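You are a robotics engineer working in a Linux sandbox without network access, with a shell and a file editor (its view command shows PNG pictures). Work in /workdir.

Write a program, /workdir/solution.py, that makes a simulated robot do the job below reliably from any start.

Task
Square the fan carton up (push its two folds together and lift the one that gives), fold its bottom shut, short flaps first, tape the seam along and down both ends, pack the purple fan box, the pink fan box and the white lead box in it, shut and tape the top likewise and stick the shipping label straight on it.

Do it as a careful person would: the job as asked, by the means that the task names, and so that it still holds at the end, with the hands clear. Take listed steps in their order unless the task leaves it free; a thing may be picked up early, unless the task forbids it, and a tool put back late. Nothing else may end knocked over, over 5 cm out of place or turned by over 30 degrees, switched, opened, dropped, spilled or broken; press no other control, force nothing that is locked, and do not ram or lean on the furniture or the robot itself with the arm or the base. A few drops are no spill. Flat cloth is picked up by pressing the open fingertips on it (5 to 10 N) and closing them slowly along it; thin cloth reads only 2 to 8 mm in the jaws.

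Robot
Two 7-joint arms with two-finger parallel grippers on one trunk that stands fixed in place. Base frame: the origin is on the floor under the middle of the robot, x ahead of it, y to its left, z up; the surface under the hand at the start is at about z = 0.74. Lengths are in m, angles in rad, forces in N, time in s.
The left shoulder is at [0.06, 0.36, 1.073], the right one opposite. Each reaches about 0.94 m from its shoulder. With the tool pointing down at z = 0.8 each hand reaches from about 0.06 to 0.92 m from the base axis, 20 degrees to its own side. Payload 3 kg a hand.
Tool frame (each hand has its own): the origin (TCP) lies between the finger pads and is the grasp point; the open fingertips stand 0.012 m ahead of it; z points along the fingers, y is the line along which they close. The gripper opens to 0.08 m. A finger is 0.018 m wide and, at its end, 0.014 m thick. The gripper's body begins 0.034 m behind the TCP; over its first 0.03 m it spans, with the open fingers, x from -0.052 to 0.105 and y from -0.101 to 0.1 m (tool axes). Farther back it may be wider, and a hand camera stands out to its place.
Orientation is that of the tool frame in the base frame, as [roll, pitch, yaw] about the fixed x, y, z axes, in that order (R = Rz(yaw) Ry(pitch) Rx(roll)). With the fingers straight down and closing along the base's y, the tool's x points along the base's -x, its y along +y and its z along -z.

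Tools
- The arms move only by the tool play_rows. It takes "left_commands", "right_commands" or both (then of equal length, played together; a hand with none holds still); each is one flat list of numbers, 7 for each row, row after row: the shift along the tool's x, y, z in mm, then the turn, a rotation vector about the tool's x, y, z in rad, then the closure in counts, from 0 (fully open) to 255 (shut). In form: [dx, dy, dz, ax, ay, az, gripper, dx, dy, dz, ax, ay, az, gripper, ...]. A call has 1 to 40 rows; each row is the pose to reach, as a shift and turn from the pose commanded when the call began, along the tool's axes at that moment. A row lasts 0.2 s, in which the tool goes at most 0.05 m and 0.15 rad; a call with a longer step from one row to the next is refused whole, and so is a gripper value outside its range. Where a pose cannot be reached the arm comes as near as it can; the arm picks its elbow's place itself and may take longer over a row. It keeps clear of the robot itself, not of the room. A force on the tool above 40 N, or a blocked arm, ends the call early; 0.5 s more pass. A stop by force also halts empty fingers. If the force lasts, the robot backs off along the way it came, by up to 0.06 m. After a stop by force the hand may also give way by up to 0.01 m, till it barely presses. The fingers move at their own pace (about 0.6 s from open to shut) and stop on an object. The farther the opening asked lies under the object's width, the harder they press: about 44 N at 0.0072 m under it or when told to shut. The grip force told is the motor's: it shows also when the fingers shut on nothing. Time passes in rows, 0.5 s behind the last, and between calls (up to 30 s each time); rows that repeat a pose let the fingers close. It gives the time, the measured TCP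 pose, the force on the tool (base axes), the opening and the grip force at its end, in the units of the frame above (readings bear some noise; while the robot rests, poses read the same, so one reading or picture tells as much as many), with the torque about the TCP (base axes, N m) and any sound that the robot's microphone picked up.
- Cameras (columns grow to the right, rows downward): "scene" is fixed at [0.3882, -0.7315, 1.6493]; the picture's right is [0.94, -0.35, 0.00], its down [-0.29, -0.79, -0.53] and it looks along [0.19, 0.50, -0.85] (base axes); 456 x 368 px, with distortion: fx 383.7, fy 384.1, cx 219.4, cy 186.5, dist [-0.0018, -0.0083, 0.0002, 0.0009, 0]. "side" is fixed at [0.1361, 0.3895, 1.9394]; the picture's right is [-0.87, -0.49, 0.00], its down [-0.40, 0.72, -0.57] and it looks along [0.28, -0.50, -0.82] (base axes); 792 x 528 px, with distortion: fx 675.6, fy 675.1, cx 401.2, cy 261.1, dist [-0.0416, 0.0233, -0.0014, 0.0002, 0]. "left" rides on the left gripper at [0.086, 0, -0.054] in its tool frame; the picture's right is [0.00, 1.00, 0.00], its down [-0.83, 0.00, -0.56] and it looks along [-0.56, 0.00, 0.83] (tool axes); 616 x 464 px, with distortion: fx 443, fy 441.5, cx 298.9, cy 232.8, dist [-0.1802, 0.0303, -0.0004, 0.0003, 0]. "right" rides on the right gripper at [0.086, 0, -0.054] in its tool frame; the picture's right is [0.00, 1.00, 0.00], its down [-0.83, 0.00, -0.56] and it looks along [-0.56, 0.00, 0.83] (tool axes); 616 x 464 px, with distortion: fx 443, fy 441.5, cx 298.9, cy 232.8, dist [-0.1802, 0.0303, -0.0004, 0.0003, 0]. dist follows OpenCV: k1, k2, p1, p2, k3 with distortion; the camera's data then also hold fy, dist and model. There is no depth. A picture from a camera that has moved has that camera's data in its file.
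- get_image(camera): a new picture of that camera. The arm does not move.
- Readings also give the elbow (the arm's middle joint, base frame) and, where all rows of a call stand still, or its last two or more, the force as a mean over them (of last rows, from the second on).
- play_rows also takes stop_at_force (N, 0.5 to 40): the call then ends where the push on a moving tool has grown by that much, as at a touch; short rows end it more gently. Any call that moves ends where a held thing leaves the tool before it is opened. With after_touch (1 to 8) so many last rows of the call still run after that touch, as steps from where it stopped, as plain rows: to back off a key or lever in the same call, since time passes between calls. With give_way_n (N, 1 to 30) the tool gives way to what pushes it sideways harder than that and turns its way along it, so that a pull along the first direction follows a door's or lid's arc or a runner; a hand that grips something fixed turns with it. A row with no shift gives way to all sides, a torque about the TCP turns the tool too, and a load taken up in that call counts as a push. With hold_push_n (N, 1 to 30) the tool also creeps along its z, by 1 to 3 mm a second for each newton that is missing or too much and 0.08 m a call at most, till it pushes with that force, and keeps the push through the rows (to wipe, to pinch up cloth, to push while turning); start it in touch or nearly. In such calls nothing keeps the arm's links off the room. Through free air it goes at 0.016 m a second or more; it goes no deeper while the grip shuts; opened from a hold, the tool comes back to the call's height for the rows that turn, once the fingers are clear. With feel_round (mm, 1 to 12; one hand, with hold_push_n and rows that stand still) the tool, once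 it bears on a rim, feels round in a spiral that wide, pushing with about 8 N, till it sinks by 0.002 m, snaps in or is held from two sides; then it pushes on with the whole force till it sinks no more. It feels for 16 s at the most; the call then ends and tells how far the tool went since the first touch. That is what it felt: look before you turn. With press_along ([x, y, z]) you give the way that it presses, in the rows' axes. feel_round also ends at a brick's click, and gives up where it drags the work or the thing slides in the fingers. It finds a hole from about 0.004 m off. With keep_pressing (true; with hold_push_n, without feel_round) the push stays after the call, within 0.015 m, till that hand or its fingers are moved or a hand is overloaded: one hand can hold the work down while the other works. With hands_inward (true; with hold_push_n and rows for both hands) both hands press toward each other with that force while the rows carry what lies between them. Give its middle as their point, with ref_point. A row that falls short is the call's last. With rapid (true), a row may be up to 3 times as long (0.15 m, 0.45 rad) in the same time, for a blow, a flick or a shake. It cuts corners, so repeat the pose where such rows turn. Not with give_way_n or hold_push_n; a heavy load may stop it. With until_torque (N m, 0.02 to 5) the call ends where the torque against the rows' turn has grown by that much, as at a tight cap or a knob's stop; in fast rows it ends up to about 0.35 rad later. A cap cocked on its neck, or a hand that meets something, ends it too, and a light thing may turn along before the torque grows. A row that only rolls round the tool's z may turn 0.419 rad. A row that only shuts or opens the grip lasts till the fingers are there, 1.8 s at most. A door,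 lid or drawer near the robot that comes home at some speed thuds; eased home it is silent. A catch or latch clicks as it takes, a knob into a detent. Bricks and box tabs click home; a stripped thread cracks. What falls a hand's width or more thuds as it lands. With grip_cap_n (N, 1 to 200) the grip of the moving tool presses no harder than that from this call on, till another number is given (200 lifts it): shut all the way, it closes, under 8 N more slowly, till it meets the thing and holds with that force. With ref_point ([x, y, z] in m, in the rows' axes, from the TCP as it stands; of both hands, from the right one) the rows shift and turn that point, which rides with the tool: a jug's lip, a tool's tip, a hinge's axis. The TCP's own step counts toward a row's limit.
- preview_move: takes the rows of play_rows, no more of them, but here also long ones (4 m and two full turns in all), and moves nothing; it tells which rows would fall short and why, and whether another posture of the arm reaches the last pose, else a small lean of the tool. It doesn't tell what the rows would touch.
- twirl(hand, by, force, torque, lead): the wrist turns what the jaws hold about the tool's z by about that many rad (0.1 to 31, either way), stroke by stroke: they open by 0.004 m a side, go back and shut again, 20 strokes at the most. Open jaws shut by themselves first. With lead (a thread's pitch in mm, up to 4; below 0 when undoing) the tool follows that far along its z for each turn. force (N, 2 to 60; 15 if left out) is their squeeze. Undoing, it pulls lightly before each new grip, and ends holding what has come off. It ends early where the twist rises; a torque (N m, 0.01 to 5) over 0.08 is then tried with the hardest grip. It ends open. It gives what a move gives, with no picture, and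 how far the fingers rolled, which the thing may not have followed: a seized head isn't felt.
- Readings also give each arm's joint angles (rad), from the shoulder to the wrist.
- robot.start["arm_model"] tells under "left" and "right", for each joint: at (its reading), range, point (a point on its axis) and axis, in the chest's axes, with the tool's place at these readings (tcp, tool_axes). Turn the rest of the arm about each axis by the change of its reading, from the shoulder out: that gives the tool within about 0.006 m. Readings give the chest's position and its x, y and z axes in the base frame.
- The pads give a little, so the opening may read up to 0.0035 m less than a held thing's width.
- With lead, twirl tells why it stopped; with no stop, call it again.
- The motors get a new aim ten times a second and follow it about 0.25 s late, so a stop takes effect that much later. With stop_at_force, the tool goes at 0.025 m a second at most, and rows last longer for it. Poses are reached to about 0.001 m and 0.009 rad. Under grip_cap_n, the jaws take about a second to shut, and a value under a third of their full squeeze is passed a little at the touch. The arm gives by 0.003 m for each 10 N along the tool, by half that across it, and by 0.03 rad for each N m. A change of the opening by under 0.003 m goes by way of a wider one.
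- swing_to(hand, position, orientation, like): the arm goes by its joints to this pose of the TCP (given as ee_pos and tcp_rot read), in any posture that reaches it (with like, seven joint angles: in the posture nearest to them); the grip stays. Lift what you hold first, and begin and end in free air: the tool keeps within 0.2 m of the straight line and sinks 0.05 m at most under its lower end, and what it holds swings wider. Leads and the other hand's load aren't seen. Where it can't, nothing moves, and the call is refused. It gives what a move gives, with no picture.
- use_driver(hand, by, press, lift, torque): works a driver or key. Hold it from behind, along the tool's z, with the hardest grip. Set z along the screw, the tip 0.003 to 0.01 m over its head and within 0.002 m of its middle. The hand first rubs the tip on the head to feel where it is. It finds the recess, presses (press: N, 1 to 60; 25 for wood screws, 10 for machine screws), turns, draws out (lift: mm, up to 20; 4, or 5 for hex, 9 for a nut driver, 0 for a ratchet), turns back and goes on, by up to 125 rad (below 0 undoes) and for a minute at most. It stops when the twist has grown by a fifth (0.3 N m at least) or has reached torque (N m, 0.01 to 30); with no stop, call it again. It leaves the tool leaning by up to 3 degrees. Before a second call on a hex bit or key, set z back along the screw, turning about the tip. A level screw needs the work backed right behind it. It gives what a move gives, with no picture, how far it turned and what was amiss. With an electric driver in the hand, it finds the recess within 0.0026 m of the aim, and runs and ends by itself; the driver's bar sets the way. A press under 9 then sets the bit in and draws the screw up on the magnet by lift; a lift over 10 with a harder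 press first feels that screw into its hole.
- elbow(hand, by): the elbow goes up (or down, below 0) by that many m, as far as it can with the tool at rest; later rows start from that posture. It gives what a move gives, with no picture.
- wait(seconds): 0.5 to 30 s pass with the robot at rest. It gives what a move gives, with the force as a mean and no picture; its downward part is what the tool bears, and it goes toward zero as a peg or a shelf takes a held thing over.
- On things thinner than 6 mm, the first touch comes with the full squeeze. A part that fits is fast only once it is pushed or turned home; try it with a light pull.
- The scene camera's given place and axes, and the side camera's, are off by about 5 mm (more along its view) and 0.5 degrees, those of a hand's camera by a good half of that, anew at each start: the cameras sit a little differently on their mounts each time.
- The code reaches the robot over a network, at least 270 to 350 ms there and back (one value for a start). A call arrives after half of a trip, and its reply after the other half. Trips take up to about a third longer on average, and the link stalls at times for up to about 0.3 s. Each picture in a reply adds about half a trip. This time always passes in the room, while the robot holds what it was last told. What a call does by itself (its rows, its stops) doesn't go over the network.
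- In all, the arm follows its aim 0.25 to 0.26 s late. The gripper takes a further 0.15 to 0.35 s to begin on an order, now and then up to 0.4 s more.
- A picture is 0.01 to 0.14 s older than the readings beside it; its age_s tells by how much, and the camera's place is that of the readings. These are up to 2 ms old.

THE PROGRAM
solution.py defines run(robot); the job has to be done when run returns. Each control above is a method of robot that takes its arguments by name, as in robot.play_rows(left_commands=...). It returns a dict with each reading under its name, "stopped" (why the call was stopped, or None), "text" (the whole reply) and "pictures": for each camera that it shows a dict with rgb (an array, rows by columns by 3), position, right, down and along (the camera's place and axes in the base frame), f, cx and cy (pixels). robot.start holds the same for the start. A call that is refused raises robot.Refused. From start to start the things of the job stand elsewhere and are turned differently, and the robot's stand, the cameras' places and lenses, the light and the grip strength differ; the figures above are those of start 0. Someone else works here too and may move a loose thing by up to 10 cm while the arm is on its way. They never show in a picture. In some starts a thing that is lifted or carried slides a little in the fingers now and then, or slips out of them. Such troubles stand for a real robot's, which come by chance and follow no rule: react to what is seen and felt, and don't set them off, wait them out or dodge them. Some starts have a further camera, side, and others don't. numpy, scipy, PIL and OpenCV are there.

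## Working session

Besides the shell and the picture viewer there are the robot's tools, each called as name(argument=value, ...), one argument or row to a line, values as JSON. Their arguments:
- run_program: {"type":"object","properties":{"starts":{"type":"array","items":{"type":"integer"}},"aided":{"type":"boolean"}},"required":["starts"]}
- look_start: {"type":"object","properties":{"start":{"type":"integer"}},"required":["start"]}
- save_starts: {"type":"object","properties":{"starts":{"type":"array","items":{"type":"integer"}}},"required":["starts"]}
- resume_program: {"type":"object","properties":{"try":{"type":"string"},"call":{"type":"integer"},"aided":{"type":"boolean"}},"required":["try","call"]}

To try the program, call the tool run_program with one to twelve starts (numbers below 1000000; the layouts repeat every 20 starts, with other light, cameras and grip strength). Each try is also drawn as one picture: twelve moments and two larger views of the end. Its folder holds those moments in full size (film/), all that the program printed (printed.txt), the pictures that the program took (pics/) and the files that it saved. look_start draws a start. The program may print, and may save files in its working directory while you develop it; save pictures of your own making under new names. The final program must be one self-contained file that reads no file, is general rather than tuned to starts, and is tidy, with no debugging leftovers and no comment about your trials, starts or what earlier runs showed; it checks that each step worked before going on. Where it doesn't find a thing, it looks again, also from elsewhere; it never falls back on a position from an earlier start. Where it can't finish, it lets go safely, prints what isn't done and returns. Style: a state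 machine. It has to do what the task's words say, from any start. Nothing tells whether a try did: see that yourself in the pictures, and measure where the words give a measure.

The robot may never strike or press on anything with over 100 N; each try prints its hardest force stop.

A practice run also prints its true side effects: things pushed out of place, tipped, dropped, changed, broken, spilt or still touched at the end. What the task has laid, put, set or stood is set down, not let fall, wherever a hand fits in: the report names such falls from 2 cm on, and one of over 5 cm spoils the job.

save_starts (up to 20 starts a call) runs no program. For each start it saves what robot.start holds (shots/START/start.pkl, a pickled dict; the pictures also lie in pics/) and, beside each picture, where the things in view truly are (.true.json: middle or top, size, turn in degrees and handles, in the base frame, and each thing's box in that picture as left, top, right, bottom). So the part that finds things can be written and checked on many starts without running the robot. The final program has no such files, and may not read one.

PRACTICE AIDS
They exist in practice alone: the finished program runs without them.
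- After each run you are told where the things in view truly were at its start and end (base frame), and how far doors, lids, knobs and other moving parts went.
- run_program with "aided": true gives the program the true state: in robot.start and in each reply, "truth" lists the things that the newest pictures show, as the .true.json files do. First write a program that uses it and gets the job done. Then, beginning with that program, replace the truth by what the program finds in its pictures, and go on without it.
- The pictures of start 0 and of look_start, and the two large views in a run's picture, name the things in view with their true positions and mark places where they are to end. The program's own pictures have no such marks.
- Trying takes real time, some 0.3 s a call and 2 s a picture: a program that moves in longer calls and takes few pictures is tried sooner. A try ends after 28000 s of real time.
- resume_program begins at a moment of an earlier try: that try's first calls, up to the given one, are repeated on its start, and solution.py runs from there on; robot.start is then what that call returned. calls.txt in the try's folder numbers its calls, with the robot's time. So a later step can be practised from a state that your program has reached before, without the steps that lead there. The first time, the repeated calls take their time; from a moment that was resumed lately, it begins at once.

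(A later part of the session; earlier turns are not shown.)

```bash
cd /workdir && cat core.py
```

```text
import cv2
import numpy as np
from scipy.spatial.transform import Rotation

# ---------------------------------------------------------------------------
# Geometry. Lengths are in metres, angles in degrees, poses are 4 x 4 matrices.
# ---------------------------------------------------------------------------

X, Y, Z = np.eye(3)
norm = np.linalg.norm
inv = np.linalg.inv


def cos(angle):
    return np.cos(np.radians(angle))


def sin(angle):
    return np.sin(np.radians(angle))


def unit(v):
    return np.asarray(v, float) / norm(v)


def heading(angle):
    """The level unit vector at this bearing."""
    return np.array([cos(angle), sin(angle), 0.0])


def bearing(v):
    return np.degrees(np.arctan2(v[1], v[0]))


def wrap(angle, period=360):
    return (angle + period / 2) % period - period / 2


def off_segment(point, start, end):
    """Distance of a point from each of many line segments."""
    run = end - start
    share = np.clip(((point - start) * run).sum(-1) / (run * run).sum(-1), 0, 1)
    return norm(start + share[..., None] * run - point, axis=-1)


def rotation(axis, angle):
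    return Rotation.from_rotvec(unit(axis) * np.radians(angle)).as_matrix()


def axes(along, side):
    """The orientation whose z is `along` and whose x lies towards `side`."""
    z = unit(along)
    x = unit(side - z * (side @ z))
    return np.column_stack([x, np.cross(z, x), z])


def leaning(side, angle, camera):
    """Fingers down, the camera towards `camera`, then the wrist leant over towards `side`."""
    return rotation(np.cross(Z, side), angle) @ axes(-Z, camera)


def pose(point=(0, 0, 0), turn=np.eye(3), at=(0, 0, 0)):
    """The pose with orientation `turn` that puts its own point `at` on `point`."""
    result = np.eye(4)
    result[:3, :3] = turn
    result[:3, 3] = np.asarray(point, float) - turn @ np.asarray(at, float)
    return result


def shifted(p, by):
    return pose(p[:3, 3] + by, p[:3, :3])


def turned(p, axis, angle, about):
    return pose(about, rotation(axis, angle), about) @ p


def step_between(a, b):
    """Shift and rotation vector from pose a to pose b, in the axes of a."""
    return a[:3, :3].T @ (b[:3, 3] - a[:3, 3]), Rotation.from_matrix(a[:3, :3].T @ b[:3, :3]).as_rotvec()


def blend(a, b, share):
    shift, turn = step_between(a, b)
    return a @ pose(shift * share, Rotation.from_rotvec(turn * share).as_matrix())


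def resample(paths, longest, widest):
    """Cut paths that are played together into equal numbers of small steps."""
    rows = [[] for _ in paths]
    for k in range(1, max(map(len, paths))):
        legs = [(path[min(k - 1, len(path) - 1)], path[min(k, len(path) - 1)]) for path in paths]
        steps = [step_between(*leg) for leg in legs]
        count = max(1, int(np.ceil(max(max(norm(d) / longest, norm(a) / widest) for d, a in steps) - 1e-6)))
        for row, leg in zip(rows, legs):
            row += [blend(*leg, i / count) for i in range(1, count + 1)]
    return rows


class Trouble(Exception):
    """A step did not work."""


# ---------------------------------------------------------------------------
# The arms
# ---------------------------------------------------------------------------

HANDS = ('left', 'right')
TIP = 0.012                     # the fingertips, ahead of the tool's origin
FINGER_WIDTH, FINGER_THICKNESS = 0.018, 0.014
WIDE_OPEN = 0.08
WRIST, CAMERA = (0, 0, -0.207), (0.10, 0, -0.07)   # in the tool's frame
HOME = {'left': (0.46, 0.30, 1.33), 'right': (0.48, -0.46, 1.35)}   # of the wrists, where the hands are free to turn


class Arm:
    """Kinematics of one arm, worked for many postures at a time."""

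    def __init__(self, start, hand):
        model = start['arm_model'][hand]
        chest = pose(start['chest position'], np.array(start['chest axes']).T)
        self.rest = np.array(model['at'])
        self.low, self.high = np.array(model['range']).T
        self.low[3] = 0.5       # the elbow is straight here
        self.points = np.array(model['point']) @ chest[:3, :3].T + chest[:3, 3]
        self.axes = np.array([unit(a) for a in np.array(model['axis']) @ chest[:3, :3].T])
        tool = np.array(model['tool_axes'])
        self.tool = chest @ pose(model['tcp'], axes(tool[2], tool[0]))
        self.skew = np.cross(np.eye(3), self.axes[:, None])
        self.shoulder = self.points[0]
        self.overhang = CAMERA  # the point of the hand or its load that stands out most, in the tool's frame

    def chain(self, joints):
        """Tool position, tool orientation, joint points and joint axes of each posture."""
        change = (joints - self.rest)[..., None, None]
        turns = np.eye(3) + np.sin(change) * self.skew + (1 - np.cos(change)) * (self.skew @ self.skew)
        turn, shift = np.tile(np.eye(3), (len(joints), 1, 1)), 0
        points, directions = np.empty((2, len(joints), 7, 3))
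        for i in range(7):
            points[:, i] = turn @ self.points[i] + shift
            directions[:, i] = turn @ self.axes[i]
            turn = turn @ turns[:, i]
            shift = points[:, i] - turn @ self.points[i]
        return turn @ self.tool[:3, 3] + shift, turn @ self.tool[:3, :3], points, directions

    def solve(self, joints, goal, rounds, moving=np.ones(7)):
        """Bring each posture to the pose with the least joint motion, as the robot does."""
        for _ in range(rounds):
            place, turn, points, directions = self.chain(joints)
            twist = Rotation.from_matrix(goal[:3, :3] @ turn.transpose(0, 2, 1)).as_rotvec()
            error = np.hstack([goal[:3, 3] - place, 0.3 * twist])
            levers = np.dstack([np.cross(directions, place[:, None] - points), 0.3 * directions]) * moving[:, None]
            square = levers.transpose(0, 2, 1) @ levers + 1e-4 * np.eye(6)
            change = (levers @ np.linalg.solve(square, error[..., None]))[..., 0]
            change /= np.maximum(1, np.abs(change).max(1, keepdims=True) / 0.5)
            joints = np.clip(joints + change, self.low, self.high)
        return joints, norm(error, axis=1), points, directions

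    def best_posture(self, path, avoid):
        """The posture at the first pose from which the whole path runs best, and the strain of it.

        Strain grows as joints near their ends, as the elbow sinks, and as it nears the points to avoid.
        """
        seeds = np.array([[0, 0.2, swivel, 2, twist, 1.2, roll] for swivel in np.linspace(-1.4, 1.4, 11)
                          for twist in (-1.3, 0, 1.3) for roll in (-2.6, -0.8, 1)])
        first, error, _, _ = self.solve(seeds, path[0], 25, moving=np.array([1, 1, 0, 1, 1, 1, 1]))
        first = first[error < 1e-3]
        if not len(first):
            return None, np.inf
        joints = first = first[np.unique(first.round(1), axis=0, return_index=True)[1]]
        worst = np.zeros((5, len(first)))
        for goal in resample([path], 0.04, 0.2)[0]:
            joints, error, points, directions = self.solve(joints, goal, 3)
            margin = np.minimum(joints - self.low, self.high - joints).min(1)
            elbow, wrist = points[:, 3], points[:, 4]
            links = np.stack([(self.shoulder + elbow) / 2, elbow, (2 * elbow + wrist) / 3], axis=1)
            room = norm(links[:, :, None] - avoid, axis=3).min((1, 2))
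            tip = (goal @ [*self.overhang, 1])[:3]
            own_room = np.minimum(off_segment(tip, self.shoulder, points[:, 2]),
                                  off_segment(tip, *(self.shoulder + end * directions[:, 1] for end in (-0.085, 0.085))))
            worst = np.maximum(worst, [1 - margin / 0.45, error / 0.004, (0.26 - room) / 0.10, (0.14 - own_room) / 0.03,
                                       (self.shoulder[2] + 0.12 - elbow[:, 2]) / 0.2])
        strain = (worst ** 2).sum(0) + 0.03 * first[:, 2] ** 2 + 0.01 * first[:, 4] ** 2
        return first[np.argmin(strain)], strain.min()


class Hands:
    """Both hands: what they were last told, what they read, and the moves that the job is made of."""

    def __init__(self, robot):
        self.robot = robot
        self.reply = robot.start
        self.arms = {hand: Arm(robot.start, hand) for hand in HANDS}
        self.aim = {hand: self.measured(hand) for hand in HANDS}
        self.opening = {hand: self.gap(hand) for hand in HANDS}

    def measured(self, hand):
        turn = Rotation.from_euler('xyz', self.reply[hand + '_tcp_rot']).as_matrix()
        return pose(self.reply[hand + '_ee_pos'], turn)

    def force(self, hand):
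        return np.array(self.reply[hand + '_force'])

    def torque(self, hand):
        return np.array(self.reply[hand + '_moment'])

    def gap(self, hand):
        return self.reply[hand + '_finger_gap']

    def wait(self, seconds):
        self.reply = self.robot.wait(seconds=seconds)

    def move(self, left=None, right=None, speed=0.2, spin=0.65, dwell=0, **options):
        """Take either hand or both through a pose or a list of poses. Tells whether a touch ended it."""
        goals = {hand: path for hand, path in zip(HANDS, (left, right)) if path is not None}
        paths = [[self.aim[hand]] + (path if isinstance(path, list) else [path]) for hand, path in goals.items()]
        rows = [row + row[-1:] * dwell for row in resample(paths, speed * 0.2, spin * 0.2)]
        for first in range(0, len(rows[0]), 40):
            if self._play({hand: row[first:first + 40] for hand, row in zip(goals, rows)}, options):
                return True
        return False

    def _play(self, rows, options):
        commands = {}
        for hand, poses in rows.items():
            closure = round(255 * float(np.clip(1 - self.opening[hand] / WIDE_OPEN, 0, 1)))
            steps = [step_between(self.aim[hand], p) for p in poses]
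            commands[hand + '_commands'] = [float(v) for d, a in steps for v in (*(d * 1000), *a, closure)]
        self.reply = self.robot.play_rows(**commands, **options)
        stopped, text = self.reply['stopped'], self.reply['text']
        touched = bool(stopped) and 'as much as was asked' in text
        for hand, poses in rows.items():
            if touched:
                way = poses[-1][:3, 3] - self.aim[hand][:3, 3]
                gone = (self.measured(hand)[:3, 3] - self.aim[hand][:3, 3]) @ way / max(way @ way, 1e-9)
                self.aim[hand] = blend(self.aim[hand], poses[-1], gone)
            else:
                self.aim[hand] = poses[-1]
        if stopped:
            self.settle(*(set(HANDS) - set(rows)))
        if (stopped and not touched) or 'out of reach' in text or 'leant' in text:
            self.settle(*(HANDS if 'is now the measured one' in text else rows))
            raise Trouble('a move was cut short: %s' % (stopped or 'out of reach'))
        return touched

    def settle(self, *hands):
        """Count further moves from where the hands really are."""
        for hand in hands:
            self.aim[hand] = self.measured(hand)

    def shift(self, left=None, right=None, **options):
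        """Move either hand or both by a vector."""
        goals = {hand: shifted(self.aim[hand], by) for hand, by in zip(HANDS, (left, right)) if by is not None}
        return self.move(**goals, **options)

    def touch(self, force, left=None, right=None):
        """Move on by a vector, at the most, until something is met. Tells whether it was."""
        return self.shift(left, right, speed=0.02, stop_at_force=force)

    def bear(self, hand, way, force, reach, push=None, stiffness=2500):
        """Go on along `way` till the hand pushes with this force; the other hand keeps its own push meanwhile."""
        gone = 0
        while gone < reach:
            missing = force - (push() if push else -self.force(hand) @ way)
            if missing < 0.12 * force:
                return gone
            step = min(missing / stiffness, reach - gone + 1e-4)
            self.shift(**{hand: way * step}, speed=0.03, dwell=2)
            gone += step
        raise Trouble('the %s hand found nothing to press on' % hand)

    def grip(self, left=None, right=None, **options):
        """Set the opening of either hand or both, standing still."""
        hands = {hand: gap for hand, gap in zip(HANDS, (left, right)) if gap is not None}
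        self.opening.update(hands)
        self.move(**{hand: self.aim[hand] for hand in hands}, dwell=2, **options)

    def round_trip(self, hand, path):
        return [pose(HOME[hand], path[0][:3, :3], WRIST), *path, pose(HOME[hand], path[-1][:3, :3], WRIST)]

    def plan(self, **paths):
        """For each hand: its way from home along its path and back, the posture to begin in, and the strain."""
        plans = {}
        for hand, path in paths.items():
            other, = set(HANDS) - {hand}
            avoid = [p[:3, 3] - back * p[:3, 2] for p in paths.get(other, [self.aim[other]]) for back in (0.06, 0.22)]
            trip = self.round_trip(hand, path)
            plans[hand] = (trip, *self.arms[hand].best_posture(trip, np.array(avoid)))
        return plans

    def go_home(self, *hands):
        self.move(**{hand: pose(HOME[hand], self.aim[hand][:3, :3], WRIST) for hand in hands})

    def prepare(self, **paths):
        """By way of home, bring each hand to the first pose of its path, in a posture that suits all of it."""
        self.go_home(*paths)
        for hand, (trip, posture, _) in self.plan(**paths).items():
            self.swing(hand, trip[0], posture)
        self.move(**{hand: path[0] for hand, path in paths.items()})
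        self.settle(*paths)

    def swing(self, hand, goal, posture):
        if posture is None:
            raise Trouble('the %s arm has no posture for its next step' % hand)
        angles = (Rotation.from_rotvec([1e-4, 2e-4, 0]) * Rotation.from_matrix(goal[:3, :3])).as_euler('xyz')
        self.reply = self.robot.swing_to(hand=hand, position=goal[:3, 3].tolist(), orientation=angles.tolist(),
                                         like=posture.tolist())
        self.settle(hand)
        if self.reply['stopped']:
            raise Trouble('a swing was cut short: %s' % self.reply['stopped'])
```

```bash
cd /workdir && cat job.py exp.py
```

```text
# ---------------------------------------------------------------------------
# The things of the job
# ---------------------------------------------------------------------------

LENGTH, WIDTH = 0.24, 0.20      # of the carton's panels
HALF_LENGTH, HALF_WIDTH = 0.1218, 0.1018    # from its middle to the middle of the card
CARD = 0.0035
OUTER_LENGTH, OUTER_WIDTH = HALF_LENGTH + CARD / 2, HALF_WIDTH + CARD / 2
WALL, FLAP = 0.094, 0.10        # between the short flaps' hinges; from hinge to tip
RIM_UPSIDE_DOWN, RIM_UPRIGHT = 0.198, 0.0998    # height of the short flaps' hinges
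LONG_HINGE = 0.004              # the long flaps' hinges, over those of the short ones
ROLLER = 0.0135                 # radius of the tape gun's roller
ROLLER_FROM_ROLL = np.array([0.107, -0.060, 0])
GUN_GRIP = pose((-0.182, 0.033, 0), np.diag([-1.0, 1, -1]))     # the tool, in the roller's frame
HANDLE_END = (0.115, 0, 0)      # in the tool's frame
TAPE_DOWN = 0.06                # how far the tape goes down each end
END_LEAN = -43                  # the gun leans ahead by this much to keep its blade off the last wall
BOXES = {'purple': (0.178, 0.054, 0.076), 'pink': (0.178, 0.054, 0.076), 'white': (0.10, 0.04, 0.04)}
ASLANT = 45


class Carton:
    """A standing carton. `end` points along the seam towards the robot, `side` across it to the right."""

    def __init__(self, middle, direction, rim, corner=90):
        self.middle, self.direction, self.rim, self.corner = np.array(middle), direction, rim, corner
        self.end, self.side = heading(direction), heading(direction + corner)

    def point(self, along, across, up):
        """A point by its distances from the middle of the rim."""
        return self.middle + along * self.end + across * self.side + (self.rim + up) * Z


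def fingertip_on(point, normal, turn, half_span=FINGER_THICKNESS):
    """The pose in which the fingertips just touch a plane, right over a point of it."""
    standoff = FINGER_WIDTH / 2 * abs(normal @ turn[:, 0]) + half_span * abs(normal @ turn[:, 1])
    return pose(point + normal * standoff, turn, at=(0, 0, TIP))


def flap_face(hinge, inward, angle, radius):
    """A point on the outer face of a flap that is folded in by `angle`, and that face's normal."""
    normal = sin(angle) * Z - cos(angle) * inward
    return hinge + radius * (sin(angle) * inward + cos(angle) * Z) + normal * CARD / 2, normal


def raking(hinge, inward, angle, radius, turn):
    """An open, upright hand that straddles a flap, with the edge of its outer pad on it."""
    outer = -np.sign(turn[:, 1] @ inward) * WIDE_OPEN / 2
    return pose(flap_face(hinge, inward, angle, radius)[0], turn, at=(0, outer, TIP))


def require(condition, complaint):
    if not condition:
        raise Trouble(complaint)


class Job:
    def __init__(self, robot):
        self.hands = Hands(robot)
        self.eyes = Eyes(robot, self.hands)

    # ----- squaring up -----

    def fold_poses(self, corner, squeeze):
        """Both hands at the folds of the carton, which is opened by `corner` and stands on its lowest edge."""
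        middle, right = self.flat
        front = np.degrees(np.arctan2(WIDTH * sin(corner), LENGTH + WIDTH * cos(corner)))
        front *= np.interp(corner, [24, 70], [0, 1])
        end = corner - front
        margin = 0.002 * sin(corner / 2) - squeeze
        foot = middle + right * LENGTH / 2
        left_fold = foot - right * (LENGTH * cos(front) + margin + np.interp(corner, [24, 50], [0.0015, 0]))
        right_fold = foot + right * (WIDTH * cos(end) + margin)
        return (left_fold + Z * (LENGTH * sin(front) + 0.003), np.interp(end, [24, 45, 80], [-16, 5, 50]),
                right_fold + Z * (WIDTH * sin(end) + np.interp(corner, [24, 90], [-0.002, 0.002])), front - 12)

    def fold_grips(self, left_fold, left_lean, right_fold, right_lean):
        right = self.flat[1]
        edge = (-FINGER_WIDTH / 2, 0, TIP)
        return (pose(left_fold, leaning(-right, left_lean, -right), edge),
                pose(right_fold, leaning(right, right_lean, right), edge))

    def stand_up(self):
        hands, right = self.hands, self.flat[1]

        def both(*stages):
            return dict(zip(HANDS, map(list, zip(*stages))))

        def opened(*stages):
            return both(*[self.fold_grips(*self.fold_poses(*stage)) for stage in stages])

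        beside = opened((2, -0.009))
        pushed = opened((2, 0.0115))
        started = opened((4, 0.0115), (7, 0.010), (12, 0.005), (17, 0.003), (24, 0.002))
        raised = opened(*[(corner, 0) for corner in np.linspace(30, 132, 18)], (135, 0.003))
        left_fold, left_lean, right_fold, right_lean = self.fold_poses(135, 0.003)
        levelled = both(*[self.fold_grips(left_fold + Z * 0.07 * s, left_lean + (90 - left_lean) * s,
                                          right_fold + Z * 0.07 * s, right_lean + (90 - right_lean) * s)
                          for s in (0.25, 0.5, 0.75, 1)])
        axle = (left_fold + right_fold) / 2 + Z * 0.07
        spot, across = self.first_spot
        carry = (spot - axle) * [1, 1, 0]
        swivel = wrap(bearing(across) - bearing(right))
        rolled = {hand: [shifted(turned(turned(levelled[hand][-1], right, -90 * s, axle), Z, swivel * s, axle), carry * s)
                         for s in np.linspace(0, 1, 7)[1:]] for hand in HANDS}
        lowered = {hand: [shifted(rolled[hand][-1], Z * (spot[2] + 0.16 - axle[2]))] for hand in HANDS}
        hover = {hand: [shifted(beside[hand][0], Z * 0.12)] for hand in HANDS}
        stages = (hover, beside, started, raised, levelled, rolled, lowered)
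        hands.opening.update(left=0.04, right=0.04)
        hands.prepare(**{hand: [p for stage in stages for p in stage[hand]] for hand in HANDS})
        hands.move(**beside, speed=0.1)
        hands.move(**pushed, speed=0.02, dwell=2)
        hands.move(**started, speed=0.04)
        hands.move(**raised, speed=0.06, dwell=2)
        hands.move(**levelled, speed=0.06, spin=0.4)
        hands.move(**rolled, speed=0.08, spin=0.4)
        hands.move(**lowered, speed=0.06)
        hands.touch(2, left=-Z * 0.016, right=-Z * 0.016)
        hands.shift(left=-across * 0.035 + Z * 0.01, right=across * 0.035 + Z * 0.01, speed=0.025)
        hands.shift(left=-across * 0.04 + Z * 0.03, right=across * 0.04 + Z * 0.03, speed=0.04)
        hands.shift(left=-across * 0.03 + Z * 0.05, right=across * 0.03 + Z * 0.05)
        self.carton = Carton(spot, bearing(across) - 47, RIM_UPSIDE_DOWN, 112)

    def flap_pinches(self, carton, lift=0):
        """Both hands on the tips of the long flaps."""
        height = LONG_HINGE + FLAP - 0.025 + lift
        turn = axes(-Z, carton.end)
        return dict(left=pose(carton.point(-0.08, -HALF_WIDTH, height), turn, (0, 0, TIP)),
                    right=pose(carton.point(0.08, HALF_WIDTH, height), turn, (0, 0, TIP)))

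    def square(self):
        hands, station = self.hands, self.station
        carton = self.eyes.standing_carton(self.carton)
        turn = wrap(station.direction - carton.direction)
        way = [self.flap_pinches(Carton(carton.middle + (station.middle - carton.middle) * s, carton.direction + turn * s,
                                        carton.rim, carton.corner + (90 - carton.corner) * s), 0.01)
               for s in np.linspace(0, 1, 7)]
        stages = [self.flap_pinches(carton, 0.05), self.flap_pinches(carton), *way, self.flap_pinches(station)]
        hands.opening.update(left=0.05, right=0.05)
        hands.prepare(**{hand: [stage[hand] for stage in stages] for hand in HANDS})
        hands.move(**stages[1], speed=0.1)
        hands.grip(left=0, right=0)
        hands.move(**{hand: [stage[hand] for stage in way] for hand in HANDS}, speed=0.08, spin=0.35, dwell=3)
        hands.move(**stages[-1], speed=0.04)
        hands.grip(left=0.04, right=0.04)
        hands.shift(left=Z * 0.04, right=Z * 0.04)
        self.carton = station

    # ----- folding -----

    def fold(self):
        hands = self.hands
        c = self.carton = self.eyes.standing_carton(self.carton)

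        def poking(turn, hinge, inward, angle, radius, away=0):
            point, normal = flap_face(hinge, inward, angle, radius)
            return fingertip_on(point + normal * away, normal, turn)

        aslant = heading(c.direction - ASLANT)
        slim = leaning(aslant, 68, np.cross(aslant, Z))
        near_hinge = c.point(HALF_LENGTH, -0.03, 0)
        near_flap = [poking(slim, near_hinge, -c.end, 0, 0.05, 0.03)]
        near_flap += [poking(slim, near_hinge, -c.end, angle, np.interp(angle, [0, 90], [0.045, 0.028]))
                      for angle in (0, 15, 30, 45, 60, 75, 85, 92)]

        holder = axes(-Z, -c.side)
        far_hinge = c.point(-HALF_LENGTH, 0.025, 0)
        anchor = pose(far_hinge + Z * 0.076, holder, (0, 0, TIP))
        far_flap = [raking(far_hinge, c.end, angle, 0.074, holder) for angle in (0, 15, 30, 45, 60, 75, 88, 98)]
        leant = turned(far_flap[-1], c.end, -20, c.point(0, 0.025 + FINGER_WIDTH / 2, 0))

        left_hinge = c.point(0.07, -HALF_WIDTH, LONG_HINGE)
        left_flap = [poking(slim, left_hinge, c.side, 0, 0.07, 0.03)]
        left_flap += [poking(slim, left_hinge, c.side, angle, np.interp(angle, [0, 90], [0.07, 0.062]))
                      for angle in (0, 15, 30, 45, 60, 75, 90)]
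        round_the_corner = [shifted(near_flap[-1], Z * 0.01 + c.end * 0.06), shifted(left_flap[0], c.end * 0.08)]

        rake = axes(-Z, c.end)
        right_hinge = c.point(-0.085, HALF_WIDTH, LONG_HINGE)
        right_flap = [raking(right_hinge, -c.side, angle, np.interp(angle, [0, 45, 90], [0.075, 0.07, HALF_WIDTH - 0.04]), rake)
                      for angle in (0, 15, 30, 45, 60, 75, 85, 90)]
        over_the_top = [far_flap[-1], shifted(far_flap[-1], Z * 0.125), shifted(right_flap[0], Z * 0.05 + c.side * 0.03),
                        shifted(right_flap[0], c.side * 0.03)]
        straddle = self.holding(c, 0.075, 0, leaning(aslant, 40, aslant))
        aside = self.holding(c, 0.04, -0.07, leaning(-c.side, 35, -c.side))

        hands.opening.update(left=0, right=0.05)
        hands.prepare(left=[shifted(near_flap[0], aslant * 0.08 + Z * 0.10), *near_flap, *round_the_corner, *left_flap,
                            shifted(straddle, Z * 0.05), straddle, aside],
                      right=[shifted(anchor, Z * 0.05), anchor, *far_flap, leant, *over_the_top, *right_flap])
        hands.move(right=anchor, speed=0.1)
        hands.grip(right=0)
        hands.move(left=near_flap[0])
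        hands.move(left=near_flap, speed=0.05)
        hands.grip(right=WIDE_OPEN)
        hands.move(right=far_flap, speed=0.07)
        hands.move(left=round_the_corner + left_flap[:1], right=leant, speed=0.12)
        hands.move(left=left_flap, speed=0.06)
        hands.move(right=over_the_top, speed=0.15)
        hands.move(right=right_flap, speed=0.07)
        hands.shift(right=-Z * 0.002, speed=0.02)
        hands.shift(left=Z * 0.05 + aslant * 0.03)
        hands.opening['left'] = WIDE_OPEN
        hands.move(left=[shifted(straddle, Z * 0.05 + aslant * 0.05), shifted(straddle, Z * 0.01)])
        hands.move(left=shifted(straddle, -Z * 0.002), speed=0.04, dwell=2)
        hands.shift(right=Z * 0.05, dwell=2)
        hands.bear('left', -Z, 13, 0.012)

    def holding(self, carton, along, across, turn):
        """Open fingertips on the shut flaps."""
        return fingertip_on(carton.point(along, across, LONG_HINGE + CARD / 2), Z, turn, 0.054)

    # ----- taping -----

    def gun_pose(self, along, up, lean):
        """The tool, when the roller is at this place on the seam and the handle leans back by `lean`."""
        c = self.carton
        return pose(c.point(along, 0, LONG_HINGE + CARD / 2 + up), rotation(c.side, -lean) @ axes(c.side, -Z)) @ GUN_GRIP

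    def tape_path(self):
        out = OUTER_LENGTH + ROLLER
        stages = ((-out - 0.015, 0.04, 0), (-out - 0.015, -TAPE_DOWN, 0), (-out, 0, 0), (-OUTER_LENGTH, ROLLER, 0),
                  (-0.02, ROLLER, 0), (OUTER_LENGTH, ROLLER, -30), (out, -0.015, END_LEAN), (out, -TAPE_DOWN, END_LEAN),
                  (out + 0.01, -0.05, -20), (out + 0.03, 0.06, -10))
        return [self.gun_pose(*stage) for stage in stages]

    def roll_along(self, stages, inward, force, stiffness, push):
        """Roll the tape on through these stages with a steady push. Tells how far inward the surface lay."""
        hands, depth = self.hands, 0
        for stage in stages:
            hands.move(right=shifted(self.gun_pose(*stage), inward * depth), speed=0.04, spin=0.3, dwell=2)
            depth += hands.bear('right', inward, force, 0.025, push, stiffness)
        return depth

    def roll_on_wall(self, along, heights, lean):
        """Push the roller on an end wall, and roll it through these heights. The wrist's torque tells the push."""
        hands, c = self.hands, self.carton
        inward = -np.sign(along) * c.end
        hands.move(right=self.gun_pose(along, heights[0], lean), speed=0.04, spin=0.3, dwell=2)
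        lever = np.cross((hands.aim['right'] @ inv(GUN_GRIP))[:3, 3] - hands.aim['right'][:3, 3], -inward)
        idle = hands.torque('right')
        return self.roll_along([(along, up, lean) for up in heights], inward, 4.8, 900,
                               lambda: (hands.torque('right') - idle) @ lever / (lever @ lever))

    def fetch_gun(self):
        hands = self.hands
        roll, direction = self.eyes.gun()
        turn = axes(Z, heading(direction))
        self.gun_grip = grip = pose(roll + turn @ ROLLER_FROM_ROLL, turn) @ GUN_GRIP
        hands.opening['right'] = 0.052
        hands.prepare(right=[shifted(grip, Z * 0.08), grip])
        hands.move(right=grip, speed=0.1)
        hands.grip(right=0)
        hands.shift(right=Z * 0.08, speed=0.08)
        hands.arms['right'].overhang = HANDLE_END

    def tape(self):
        hands, c = self.hands, self.carton
        path = self.tape_path()
        hands.prepare(right=path)
        hands.move(right=path[1], speed=0.08, dwell=3)
        weight = hands.force('right')[2]
        out = OUTER_LENGTH + ROLLER
        depth = self.roll_on_wall(-out - 0.008, (-TAPE_DOWN, -0.04, -0.018), 0)
        ahead = depth - 0.008 - 0.007
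        hands.move(right=[self.gun_pose(ahead - out + 0.007, 0, 0), self.gun_pose(ahead - out + 0.010, 0.012, 0)], speed=0.03)

        def roll_on_top(*stages):
            self.roll_along([(ahead + along, ROLLER - self.sunk, lean) for along, lean in stages], -Z, 8, 2500,
                            lambda: hands.force('right')[2] - weight)

        self.sunk = 0
        roll_on_top((-OUTER_LENGTH + 0.005, 0), (-0.07, 0), (-0.02, 0))
        self.sunk = (self.gun_pose(0, ROLLER, 0) - hands.aim['right'])[2, 3]
        aside = self.holding(c, 0.04, -0.07, leaning(-c.side, 35, -c.side))
        hands.move(left=[shifted(hands.aim['left'], Z * 0.03), shifted(aside, Z * 0.03), aside], dwell=2)
        hands.bear('left', -Z, 14, 0.012)
        roll_on_top((0.05, -10), (OUTER_LENGTH - 0.008, -28))
        hands.move(right=[self.gun_pose(ahead + OUTER_LENGTH + 0.014, 0.011, -36),
                          self.gun_pose(ahead + out + 0.007, -0.003, END_LEAN)], speed=0.03, spin=0.3)
        self.roll_on_wall(ahead + out + 0.007, (-0.016, -0.038, -TAPE_DOWN), END_LEAN)
        for l in (-35,-28,-20): hands.move(right=self.gun_pose(ahead + out +.003, -0.05, l), speed=0.04, spin=0.3, dwell=2)
        hands.move(right=path[-2:], speed=0.1)
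        hands.shift(left=Z * 0.04)

    def return_gun(self):
        hands, grip = self.hands, self.gun_grip
        hands.prepare(right=[shifted(grip, Z * 0.08), grip])
        hands.move(right=shifted(grip, Z * 0.008), speed=0.1)
        hands.touch(5, right=-Z * 0.016)
        hands.grip(right=0.052)
        hands.arms['right'].overhang = CAMERA
        hands.shift(right=Z * 0.08)

    # ----- turning over -----

    def turn_over(self):
        hands, c, goal = self.hands, self.carton, self.packing_place
        sides = {'left': -1, 'right': 1}
        grip_height = 0.018 - WALL

        def clamp(middle, across, roll, pitch, gap):
            """Open fingertips on both long walls, rolled about the line between them, the wrists raised by `pitch`."""
            poses = {}
            for hand, sign in sides.items():
                flat = pose(middle + sign * across * (OUTER_WIDTH + gap), rotation(across, roll) @ axes(-sign * across, -Z), (0, 0, TIP))
                edge = flat[:3, 3] + flat[:3, 2] * TIP + Z * FINGER_WIDTH / 2
                poses[hand] = turned(flat, np.cross(sign * across, Z), pitch, edge)
            return poses

        start, end = c.point(0, 0, grip_height), goal.point(0, 0, -WALL - grip_height)
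        squeeze = -0.003
        turn = wrap(goal.direction - c.direction)
        high = Z * 0.965

        def aloft(share):
            return (start + (end - start) * share) * [1, 1, 0] + high

        approach = [clamp(start + Z * 0.13, c.side, 0, 40, 0.02), clamp(start, c.side, 0, 40, 0.02)]
        clamped = [clamp(start, c.side, 0, 40, squeeze)]
        lifted = [clamp(start + (aloft(0) - start) * s, c.side, 0, 40 * (1 - s * s), squeeze) for s in np.linspace(0, 1, 7)[1:]]
        rolled = [clamp(aloft(s), heading(c.direction + 90 + turn * s), -180 * s, 0, squeeze) for s in np.linspace(0, 1, 13)[1:]]
        lowered = [clamp(aloft(1) + (end + Z * 0.008 - aloft(1)) * s, goal.side, -180, 31 * min(1, 2 * s), squeeze)
                   for s in np.linspace(0, 1, 7)[1:]]
        released = [clamp(end, goal.side, -180, 31, 0.012), clamp(end + Z * 0.03, goal.side, -180, 31, 0.03),
                    clamp(end + Z * 0.16, goal.side, -180, 31, 0.05)]

        def both(*stages):
            return {hand: [poses[hand] for stage in stages for poses in stage] for hand in HANDS}

        hands.opening.update(left=WIDE_OPEN, right=WIDE_OPEN)
        hands.prepare(**both(approach, clamped, lifted, rolled, lowered, released))
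        hands.move(**both(approach), speed=0.12)
        hands.move(**both(clamped), speed=0.025, dwell=2)
        hands.move(**both(lifted), speed=0.07, spin=0.4)
        hands.move(**both(rolled), speed=0.07, spin=0.5)
        hands.move(**both(lowered), speed=0.07, spin=0.4)
        hands.touch(3, left=-Z * 0.016, right=-Z * 0.016)
        hands.move(**both(released), speed=0.08)
        self.carton = goal

    # ----- packing -----

    def pack(self, name, towards):
        """Put a box in the carton, across it. A fan box is then pushed towards one end (+1 near, -1 far)."""
        hands = self.hands
        length, width, height = BOXES[name]
        c = self.carton = self.eyes.standing_carton(self.carton)
        middle, direction = self.eyes.box(name)
        direction = 140 + wrap(direction - 140, 180)
        depth = 0.022 if towards else 0.014
        hold = (min(0.02, length / 5), 0, TIP)
        pick = pose(middle + Z * (height - depth), axes(-Z, heading(direction)), hold)
        square = axes(-Z, -c.side)
        floor = CARD / 2 - WALL
        over = pose(c.point(0, 0, FLAP + 0.025 + height - depth), square, hold)
        lifted = shifted(pick, Z * (over[2, 3] - pick[2, 3]))
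        rest = max(height - depth, BOXES['pink'][2] - 0.043)
        put = pose(c.point(0.009 * towards, 0, floor + rest), square, hold)
        push = self.push_path(towards) if towards else []
        hands.opening['left'] = width + 0.012
        hands.prepare(left=[lifted, pick, lifted, over, put, *push, over])
        hands.move(left=shifted(pick, Z * 0.03))
        hands.move(left=pick, speed=0.05)
        hands.grip(left=0)
        hands.move(left=[lifted, over], speed=0.15)
        hands.move(left=shifted(put, Z * 0.012 - c.end * 0.009 * towards), speed=0.06)
        hands.move(left=shifted(put, Z * 0.008), speed=0.04, dwell=1)
        hands.touch(3, left=-Z * (0.012 if towards else 0.008))
        hands.grip(left=width + 0.012)
        hands.move(left=shifted(put, Z * (depth + 0.008) - c.end * 0.009 * towards), speed=0.06)
        if towards:
            hands.grip(left=0)
            hands.move(left=push[:-3], speed=0.06)
            hands.move(left=push[-3], speed=0.03)
            hands.move(left=push[-2], speed=0.04)
            hands.opening['left'] = 0.04
            hands.move(left=push[-2], dwell=1)
            hands.grip(left=0.074)
            hands.opening['left'] = 0.03
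            hands.move(left=push[-1], speed=0.04, dwell=1)
        hands.move(left=over, speed=0.12)

    def push_path(self, towards):
        """Shut fingers push a fan box aside, the hand turned to fit; then it turns square, to push on by opening."""
        c = self.carton
        top = CARD / 2 - WALL + BOXES['pink'][2]

        def inside(along, across, up, yaw):
            camera = -c.side * cos(yaw) + c.end * towards * sin(yaw)
            return pose(c.point(along * towards, across, top + up), axes(-Z, camera), (0, 0, TIP))

        return [inside(0, 0.016, 0.010, 15), inside(-0.005, 0.004, 0.010, 35), inside(-0.015, 0, 0.010, 52),
                inside(-0.038, 0, 0.010, 52), inside(-0.038, 0, -0.016, 52), inside(0.010, 0, -0.016, 52),
                inside(0.006, 0.018, -0.016, 0), inside(0, 0.018, -0.016, 0)]

class Eyes:
    def __init__(s,robot,hands): s.r=robot; s.hands=hands
    def snap(s,cam='side'): return s.r.get_image(camera=cam)['pictures'][cam]
    def standing_carton(s,c):
        s.snap(); s.hands.wait(0.5); T=s.r.truth
        m=(np.array(T['fan carton left wall']['centre'])+T['fan carton right wall']['centre'])/2; m[2]=.74
        return Carton(m,T['fan carton']['yaw']%360,c.rim,T['fan carton left wall']['now'])
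    def gun(s): return np.array([0.556,-0.524,0.769])+.035*heading(-5)+.009*heading(85),-5
    def box(s,name):
        s.snap(); s.hands.wait(.5); t=s.r.truth[name+(' lead box' if name=='white' else ' fan box')]; return np.array([*t['centre'][:2],.74]),t['yaw']+90
def run(robot):
    j=Job(robot); j.flat=(np.array([0.466,-0.114,0.74]),heading(-80))
    j.station=Carton([.53,-.13,.74],205,RIM_UPSIDE_DOWN); j.first_spot=(np.array([.52,-.16,.74]),heading(-92))
    j.packing_place=Carton([.53,-.15,.74],205,RIM_UPRIGHT); snap=j.eyes.snap
    j.stand_up(); j.square(); j.fold(); snap(); j.fetch_gun(); j.tape(); snap('scene'); j.return_gun(); snap()
    j.turn_over(); snap()
    for name,t in(('purple',-1),('pink',1),('white',0)): j.pack(name,t); snap('left')
    snap()
```

```bash
cd /workdir && cat trace.py dev.py mk.sh mont.py; ls runs | tail -5; ls runs/033*/ runs/033*/pics runs/033*/film; python3 trace.py 033 26 60 | cut -c1-220
```

```text
"""trace.py RUN [from to] [q]"""
import sys,glob,pickle,re,numpy as np
def load(run):
    d=glob.glob('/workdir/runs/%s*'%run)[0]; f=open(d+'/log.pkl','rb'); out=[]
    while True:
        try: n,kw,r=pickle.load(f)
        except EOFError: return d,out
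        out.append((n,kw,pickle.loads(r)))
if __name__=='__main__':
    d,L=load(sys.argv[1]); src=open(d+'/solution.py').read().split('\n'); a=[int(x) for x in sys.argv[2:] if x.lstrip('-').isdigit()]; a=(a+[0,10**6][len(a):]); T={}; last=''
    if a[0]<0: a[0]+=len(L)
    for i,(n,kw,r) in enumerate(L):
        if isinstance(r,dict):
            for t in r.get('truth',[]): T[t['name']]=t
        if not a[0]<=i<=a[1] or n=='start': continue
        w=kw.get('where',[]); line=src[w[0][1]-1].strip().replace('hands.','').replace('self.','')[:34] if w else ''
        if isinstance(r,str): print(i,n,line,'REFUSED',r); continue
        if n=='get_image':
            if 'p' in sys.argv[2:]: print(i,'pic',kw['camera'])
            continue
        o='%d %s%s|'%(i,'' if n=='play_rows' else n[:5]+' ',line)
        for h in('left','right'):
            if h+'_commands' in kw or kw.get('hand')==h or np.linalg.norm(r[h+'_force'])>2.5:
                o+=' %s F%s g%.0f'%(h[0].upper(),','.join('%.0f'%x for x in r[h+'_force']),r[h+'_finger_gap']*1000)
                if 'x' in sys.argv[2:]: o+=' '+','.join('%.0f'%(x*1000) for x in r[h+'_ee_pos'])
                if 'q' in sys.argv[2:]: o+=' q'+','.join('%.1f'%x for x in r[h+'_joint angles'])
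                if 'm' in sys.argv[2:]: o+=' M'+','.join('%.2f'%x for x in r[h+'_moment'])
        s=' '.join(''.join(w[0] for w in k.split()[2:])+'=%.0f'%t['now'] for k,t in sorted(T.items()) if abs(t.get('now',0))>2.5 and 'back wall' not in k and 'right wall' not in k)
        if 'fan carton' in T: c=T['fan carton']; s+=' c%s/%d/%d'%(','.join('%.0f'%(x*1000) for x in c['centre']),c['yaw'],c['tilt'])
        if s!=last: o+=' | '+s; last=s
        ex=[l for l in r['text'].split('\n') if not l.startswith(('t:','left_','right_','chest','left joints','right joints','stops so far','head'))]
        print(o,' '.join('TOUCH' if 'as much as was asked' in l else '!!'+l[:170] for l in ex))

_run=run
def run(robot):
    import pickle, builtins, sys, linecache, traceback
    np.set_printoptions(precision=4, suppress=True, linewidth=160)
    class Proxy:
        def __init__(s):
            s.Refused=robot.Refused; s.old=[]; s.f=open('log.pkl','wb'); s.n=0; s.truth={}
            if REPLAY:
                with open('/workdir/runs/%s/log.pkl'%REPLAY[0],'rb') as f:
                    for i in range(REPLAY[1]+1): s.old.append(pickle.load(f))
                s.start=pickle.loads(s.old[0][2])
            else: s.start=robot.start
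            s.keep('start',{},s.start)
        def keep(s,name,kw,r):
            f=sys._getframe(2); where=[]
            while f:
                if type(f.f_locals.get('self')).__name__ not in('Hands','Arm') and f.f_code.co_name not in('run','<module>') and f.f_globals is globals(): where.append((f.f_code.co_name,f.f_lineno))
                f=f.f_back
            if isinstance(r,dict):
                for t in r.get('truth',[]): s.truth[t['name']]=t
            pickle.dump((name,dict(kw,where=where),pickle.dumps(r)),s.f); s.f.flush()
        def __getattr__(s,name):
            def call(**kw):
                s.n+=1
                if s.n<len(s.old):
                    nm,k,r=s.old[s.n]; r=pickle.loads(r)
                    if nm!=name: raise SystemExit('replay diverged at %d: %s was %s'%(s.n,name,nm))
                    for a in kw:
                        if a.endswith('commands') and (a not in k or len(k[a])!=len(kw[a]) or np.abs(np.array(k[a])-kw[a]).max()>0.05): _print('replay differs at',s.n)
                else:
                    try: r=getattr(robot,name)(**kw)
                    except robot.Refused as e: r=str(e)
                s.keep(name,kw,r)
                if isinstance(r,str): raise robot.Refused(r)
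                return r
            return call
    _print=builtins.print
    px=Proxy()
    def quiet(*a,**k):
        if px.n>=len(px.old): _print('#%d'%px.n,*a,**k)
    globals()['print']=quiet
    try: _run(px)
    except (Trouble,robot.Refused) as e:
        print('ABORT',e)
        try: px.get_image(camera='side')
        except robot.Refused: pass
#!/bin/bash
cd /workdir
{ cat ${SRC:-core.py job.py exp.py}; if [ -n "$1" ]; then echo "REPLAY=('$(basename $(ls -d runs/$1*))',$2)"; else echo "REPLAY=None"; fi; cat dev.py; } > solution.py
python3 -m py_compile solution.py
#!/usr/bin/env python3
"""mont.py out cols width files..."""
import sys,cv2,numpy as np,os
out,cols,w=sys.argv[1],int(sys.argv[2]),int(sys.argv[3]); ims=[]
if os.path.exists('/workdir/v/'+out+'.jpg'): os.remove('/workdir/v/'+out+'.jpg')
for f in sys.argv[4:]:
    if not os.path.exists(f.split('@')[0].rstrip('~')): continue
    crop=None
    if '@' in f: f,c=f.split('@'); crop=list(map(int,c.split(',')))
    im=cv2.imread(f.rstrip('~'))
    if f.endswith('~'): im=im[::-1,::-1].copy()
    if crop: im=im[crop[1]:crop[3],crop[0]:crop[2]]
    im=cv2.resize(im,(w,int(im.shape[0]*w/im.shape[1])),interpolation=cv2.INTER_AREA if w<im.shape[1] else cv2.INTER_CUBIC)
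    cv2.putText(im,os.path.basename(f)[:-4],(3,14),0,0.5,(0,255,255),1); ims.append(im)
h=max(i.shape[0] for i in ims); ims=[np.vstack([i,np.zeros((h-i.shape[0],w,3),np.uint8)]) for i in ims]
while len(ims)%cols: ims.append(np.zeros_like(ims[0]))
cv2.imwrite('/workdir/v/'+out+'.jpg',np.vstack([np.hstack(ims[i:i+cols]) for i in range(0,len(ims),cols)]),[1,92])
029_start6
030_start6
031_start6
032_start6
033_start6
runs/033_start6/:
calls.txt
film
film.png
log.pkl
pics
printed.txt
solution.py

runs/033_start6/film:
00_0s.png
01_19s.png
02_47s.png
03_64s.png
04_83s.png
05_101s.png
06_138s.png
07_166s.png
08_200s.png
09_231s.png
10_276s.png
11_310s.png

runs/033_start6/pics:
000_left.json
000_left.png
000_right.json
000_right.png
000_scene.json
000_scene.png
000_side.json
000_side.png
022_side.json
022_side.png
038_side.json
038_side.png
069_side.json
069_side.png
126_scene.json
126_scene.png
135_side.json
135_side.png
149_side.json
149_side.png
150_side.json
150_side.png
152_side.json
152_side.png
163_side.json
163_side.png
26 grip(left=0.04, right=0.04)| L F-1,0,0 g40 R F0,-0,0 g40 | lw=88 c493,-37,891/-155/90 
27 shift(left=Z * 0.04, right=Z * 0.0| L F0,1,-0 g40 R F1,-0,-1 g40 
29 wait s.snap(); s.wait(0.5); T=s.r.truth| 
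30 prepare(left=[shifted(near_flap[0]| L F-0,0,0 g0 R F1,0,1 g50 
31 swing prepare(left=[shifted(near_flap[0]| L F0,1,0 g0 
32 swing prepare(left=[shifted(near_flap[0]| R F0,1,-1 g50 
33 prepare(left=[shifted(near_flap[0]| L F2,0,-0 g0 R F0,-0,0 g50 
34 move(right=anchor, speed=0.1)| R F0,-1,-0 g50 
35 grip(right=0)| R F-0,-1,-1 g3 
36 move(left=near_flap[0])| L F-1,-0,0 g0 | lw=87 c493,-37,891/-155/90 
37 move(left=near_flap, speed=0.05)| L F2,2,12 g0 | lw=88 c495,-36,892/-155/90 
38 grip(right=WIDE_OPEN)| L F1,0,8 g0 R F1,0,-0 g80 | lw=88 c494,-36,892/-155/90 
39 move(right=far_flap, speed=0.07)| R F2,1,7 g80 | lbf=96 lw=89 c496,-37,891/-156/90 
40 move(left=round_the_corner + left_| L F0,-0,0 g0 R F3,1,6 g80 | bbf=-4 lbf=95 lw=88 c495,-36,891/-156/90 
41 move(left=left_flap, speed=0.06)| L F-8,2,26 g0 R F2,-4,4 g80 | btf=10 fbf=74 ftf=-7 lbf=94 lw=88 c502,-55,891/-155/90 
42 move(right=over_the_top, speed=0.1| L F-8,-1,22 g0 R F0,0,0 g80 | btf=12 fbf=76 ftf=-8 lbf=90 lw=88 c503,-57,890/-155/90 
43 move(right=right_flap, speed=0.07)| L F-6,-1,13 g0 R F-1,-1,8 g80 | bbf=86 btf=3 fbf=82 ftf=-10 lbf=90 lw=88 c504,-57,890/-154/90 
44 shift(right=-Z * 0.002, speed=0.02| L F-6,-1,10 g0 R F-0,-2,9 g80 | bbf=87 btf=3 fbf=83 ftf=-10 lbf=90 lw=88 c504,-57,890/-154/90 
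45 shift(left=Z * 0.05 + aslant * 0.0| L F-1,0,-0 g0 R F-2,1,9 g80 | bbf=88 fbf=84 ftf=-9 lbf=90 lw=88 c503,-55,890/-154/90 
46 move(left=[shifted(straddle, Z * 0| L F-0,-1,-0 g80 R F-2,2,9 g80 | bbf=88 fbf=84 ftf=-9 lbf=90 lw=88 c503,-55,891/-154/90 
47 move(left=shifted(straddle, -Z * 0| L F0,0,6 g79 R F0,1,3 g80 | bbf=90 fbf=88 ftf=-9 lbf=90 lw=88 c503,-55,891/-154/90 
48 shift(right=Z * 0.05, dwell=2)| L F-0,1,7 g79 R F-1,-1,-1 g80 | bbf=89 fbf=88 ftf=-8 lbf=90 lw=88 c502,-54,891/-154/90 
49 bear('left', -Z, 13, 0.012)| L F-1,1,8 g79 | bbf=90 fbf=89 ftf=-8 lbf=90 lw=88 c502,-54,891/-154/90 
50 bear('left', -Z, 13, 0.012)| L F-2,3,12 g79 | bbf=90 fbf=90 ftf=-8 lbf=90 lw=88 c502,-54,891/-154/90 
52 prepare(right=[shifted(grip, Z * 0| L F-0,2,12 g79 R F1,1,-1 g52 | bbf=90 fbf=90 ftf=-8 lbf=90 lw=88 rbf=90 c502,-54,891/-154/90 
53 swing prepare(right=[shifted(grip, Z * 0| L F-1,2,13 g79 R F1,-0,0 g52 
54 prepare(right=[shifted(grip, Z * 0| L F-3,1,14 g79 R F-1,1,1 g52 
55 move(right=grip, speed=0.1)| L F-2,1,13 g79 R F0,0,-0 g52 
56 grip(right=0)| L F-1,1,12 g79 R F2,-0,0 g22 
57 shift(right=Z * 0.08, speed=0.08)| L F-1,1,12 g79 R F-1,-0,-4 g22 
58 prepare(right=path)| L F-1,0,12 g79 R F1,-1,-5 g22 
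59 swing prepare(right=path)| L F-1,1,12 g79 R F0,0,-4 g22 
60 prepare(right=path)| L F-2,1,12 g79 R F0,0,-3 g22 
```

```bash
cd /workdir && python3 trace.py 033 60 98 | sed 's/^\([0-9]*\) [^|]*|/\1/' | cut -c1-200; ./mont.py a 2 700 runs/033*/pics/069_side.png@200,100,600,400 runs/033*/pics/126_scene.png runs/033*/pics/135_side.png@200,100,600,400 runs/033*/pics/149_side.png@200,100,600,400
```

```text
60 L F-2,1,12 g79 R F0,0,-3 g22 | bbf=90 fbf=90 ftf=-8 lbf=90 lw=88 rbf=90 c502,-54,891/-154/90 
61 L F-1,2,14 g79 R F-1,-1,-3 g22 
62 L F-1,2,13 g79 R F-0,0,-4 g22 
63 L F-1,2,13 g79 R F1,-0,-4 g22 
64 L F-0,1,12 g79 R F0,0,-4 g22 
65 L F-1,2,13 g79 R F4,1,-4 g22 
66 L F-1,2,13 g79 R F4,3,-4 g22 
67 L F-1,2,13 g79 R F4,1,-4 g22 
68 L F-2,2,13 g79 R F5,2,-4 g22 
69 L F-2,0,12 g79 R F4,1,-4 g22 
70 L F-1,1,13 g79 R F-1,-1,-4 g22 
71 L F-2,2,12 g79 R F-0,0,-5 g22 
72 L F-2,0,12 g79 R F1,-0,-2 g22 
73 L F-0,0,11 g79 R F1,-0,6 g22 
74 L F-1,1,12 g79 R F-0,0,4 g22 
75 L F-1,0,12 g79 R F1,-0,6 g22 
76 L F0,1,12 g79 R F0,0,7 g22 
77 L F1,-1,0 g80 R F0,2,8 g22 | bbf=90 fbf=90 ftf=-7 lbf=90 lw=88 rbf=90 c502,-53,891/-154/90 
78 L F-2,-1,11 g80 R F0,2,8 g22 | bbf=90 fbf=90 ftf=-8 lbf=90 lw=88 rbf=90 c502,-53,891/-154/90 
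79 L F-2,-2,15 g80 R F2,0,7 g22 | bbf=90 fbf=90 ftf=-8 lbf=90 lw=88 rbf=90 c502,-54,891/-154/90 
80 L F-1,-2,14 g80 R F1,3,7 g22 | bbf=87 fbf=90 ftf=-8 lbf=90 lw=88 rbf=90 c502,-54,891/-154/90 
81 L F-3,-0,14 g80 R F2,1,4 g22 | bbf=54 fbf=90 ftf=-8 lbf=90 lw=88 rbf=90 c502,-54,891/-154/90 
82 L F-1,-1,15 g80 R F-0,-0,7 g22 
83 L F-3,0,18 g80 R F-0,0,-4 g22 | bbf=53 fbf=75 ftf=-9 lbf=90 lw=88 rbf=89 c503,-55,891/-154/90 
84 L F-3,-2,17 g80 R F0,0,-5 g22 
85 L F-2,-1,17 g80 R F-0,-0,-4 g22 
86 L F-2,-1,17 g80 R F0,-0,-4 g22 
87 L F-3,-0,18 g80 R F-0,-0,-4 g22 
88 L F-2,-0,17 g80 R F-4,-3,-3 g22 
89 L F-3,-0,17 g80 R F-4,-3,-3 g22 | bbf=53 fbf=75 ftf=-9 lbf=90 lw=88 rbf=89 c503,-54,891/-154/90 
90 L F-1,-1,16 g80 R F-4,-2,-3 g22 | bbf=53 fbf=75 ftf=-9 lbf=90 lw=88 rbf=89 c503,-55,891/-154/90 
91 L F-2,-0,17 g80 R F-6,-2,-2 g22 
92 L F-2,0,17 g80 R F-5,-2,-3 g22 
93 L F-2,-2,16 g80 R F-6,-4,-2 g22 | bbf=53 fbf=76 ftf=-9 lbf=90 lw=88 rbf=89 c503,-54,891/-154/90 
94 L F-1,-1,18 g80 R F0,-0,-6 g22 | bbf=53 fbf=75 ftf=-9 lbf=90 lw=88 rbf=89 c503,-54,891/-154/90 
95 L F-2,0,16 g80 R F-1,-0,-3 g22 | bbf=53 fbf=81 ftf=-8 lbf=90 lw=88 rbf=89 c503,-54,891/-154/90 
96 L F-1,0,15 g80 R F-4,-2,-1 g22 | bbf=53 fbf=88 ftf=-8 lbf=90 lw=88 rbf=90 c503,-54,891/-154/90 
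97 L F-4,1,17 g80 R F1,1,-5 g22 | bbf=53 fbf=76 ftf=-9 lbf=90 lw=88 rbf=89 c503,-54,891/-154/90 
98 L F0,0,-0 g80 R F1,-0,-4 g22 | bbf=53 fbf=53 lbf=89 lw=88 rbf=89 c503,-54,891/-154/90 
```

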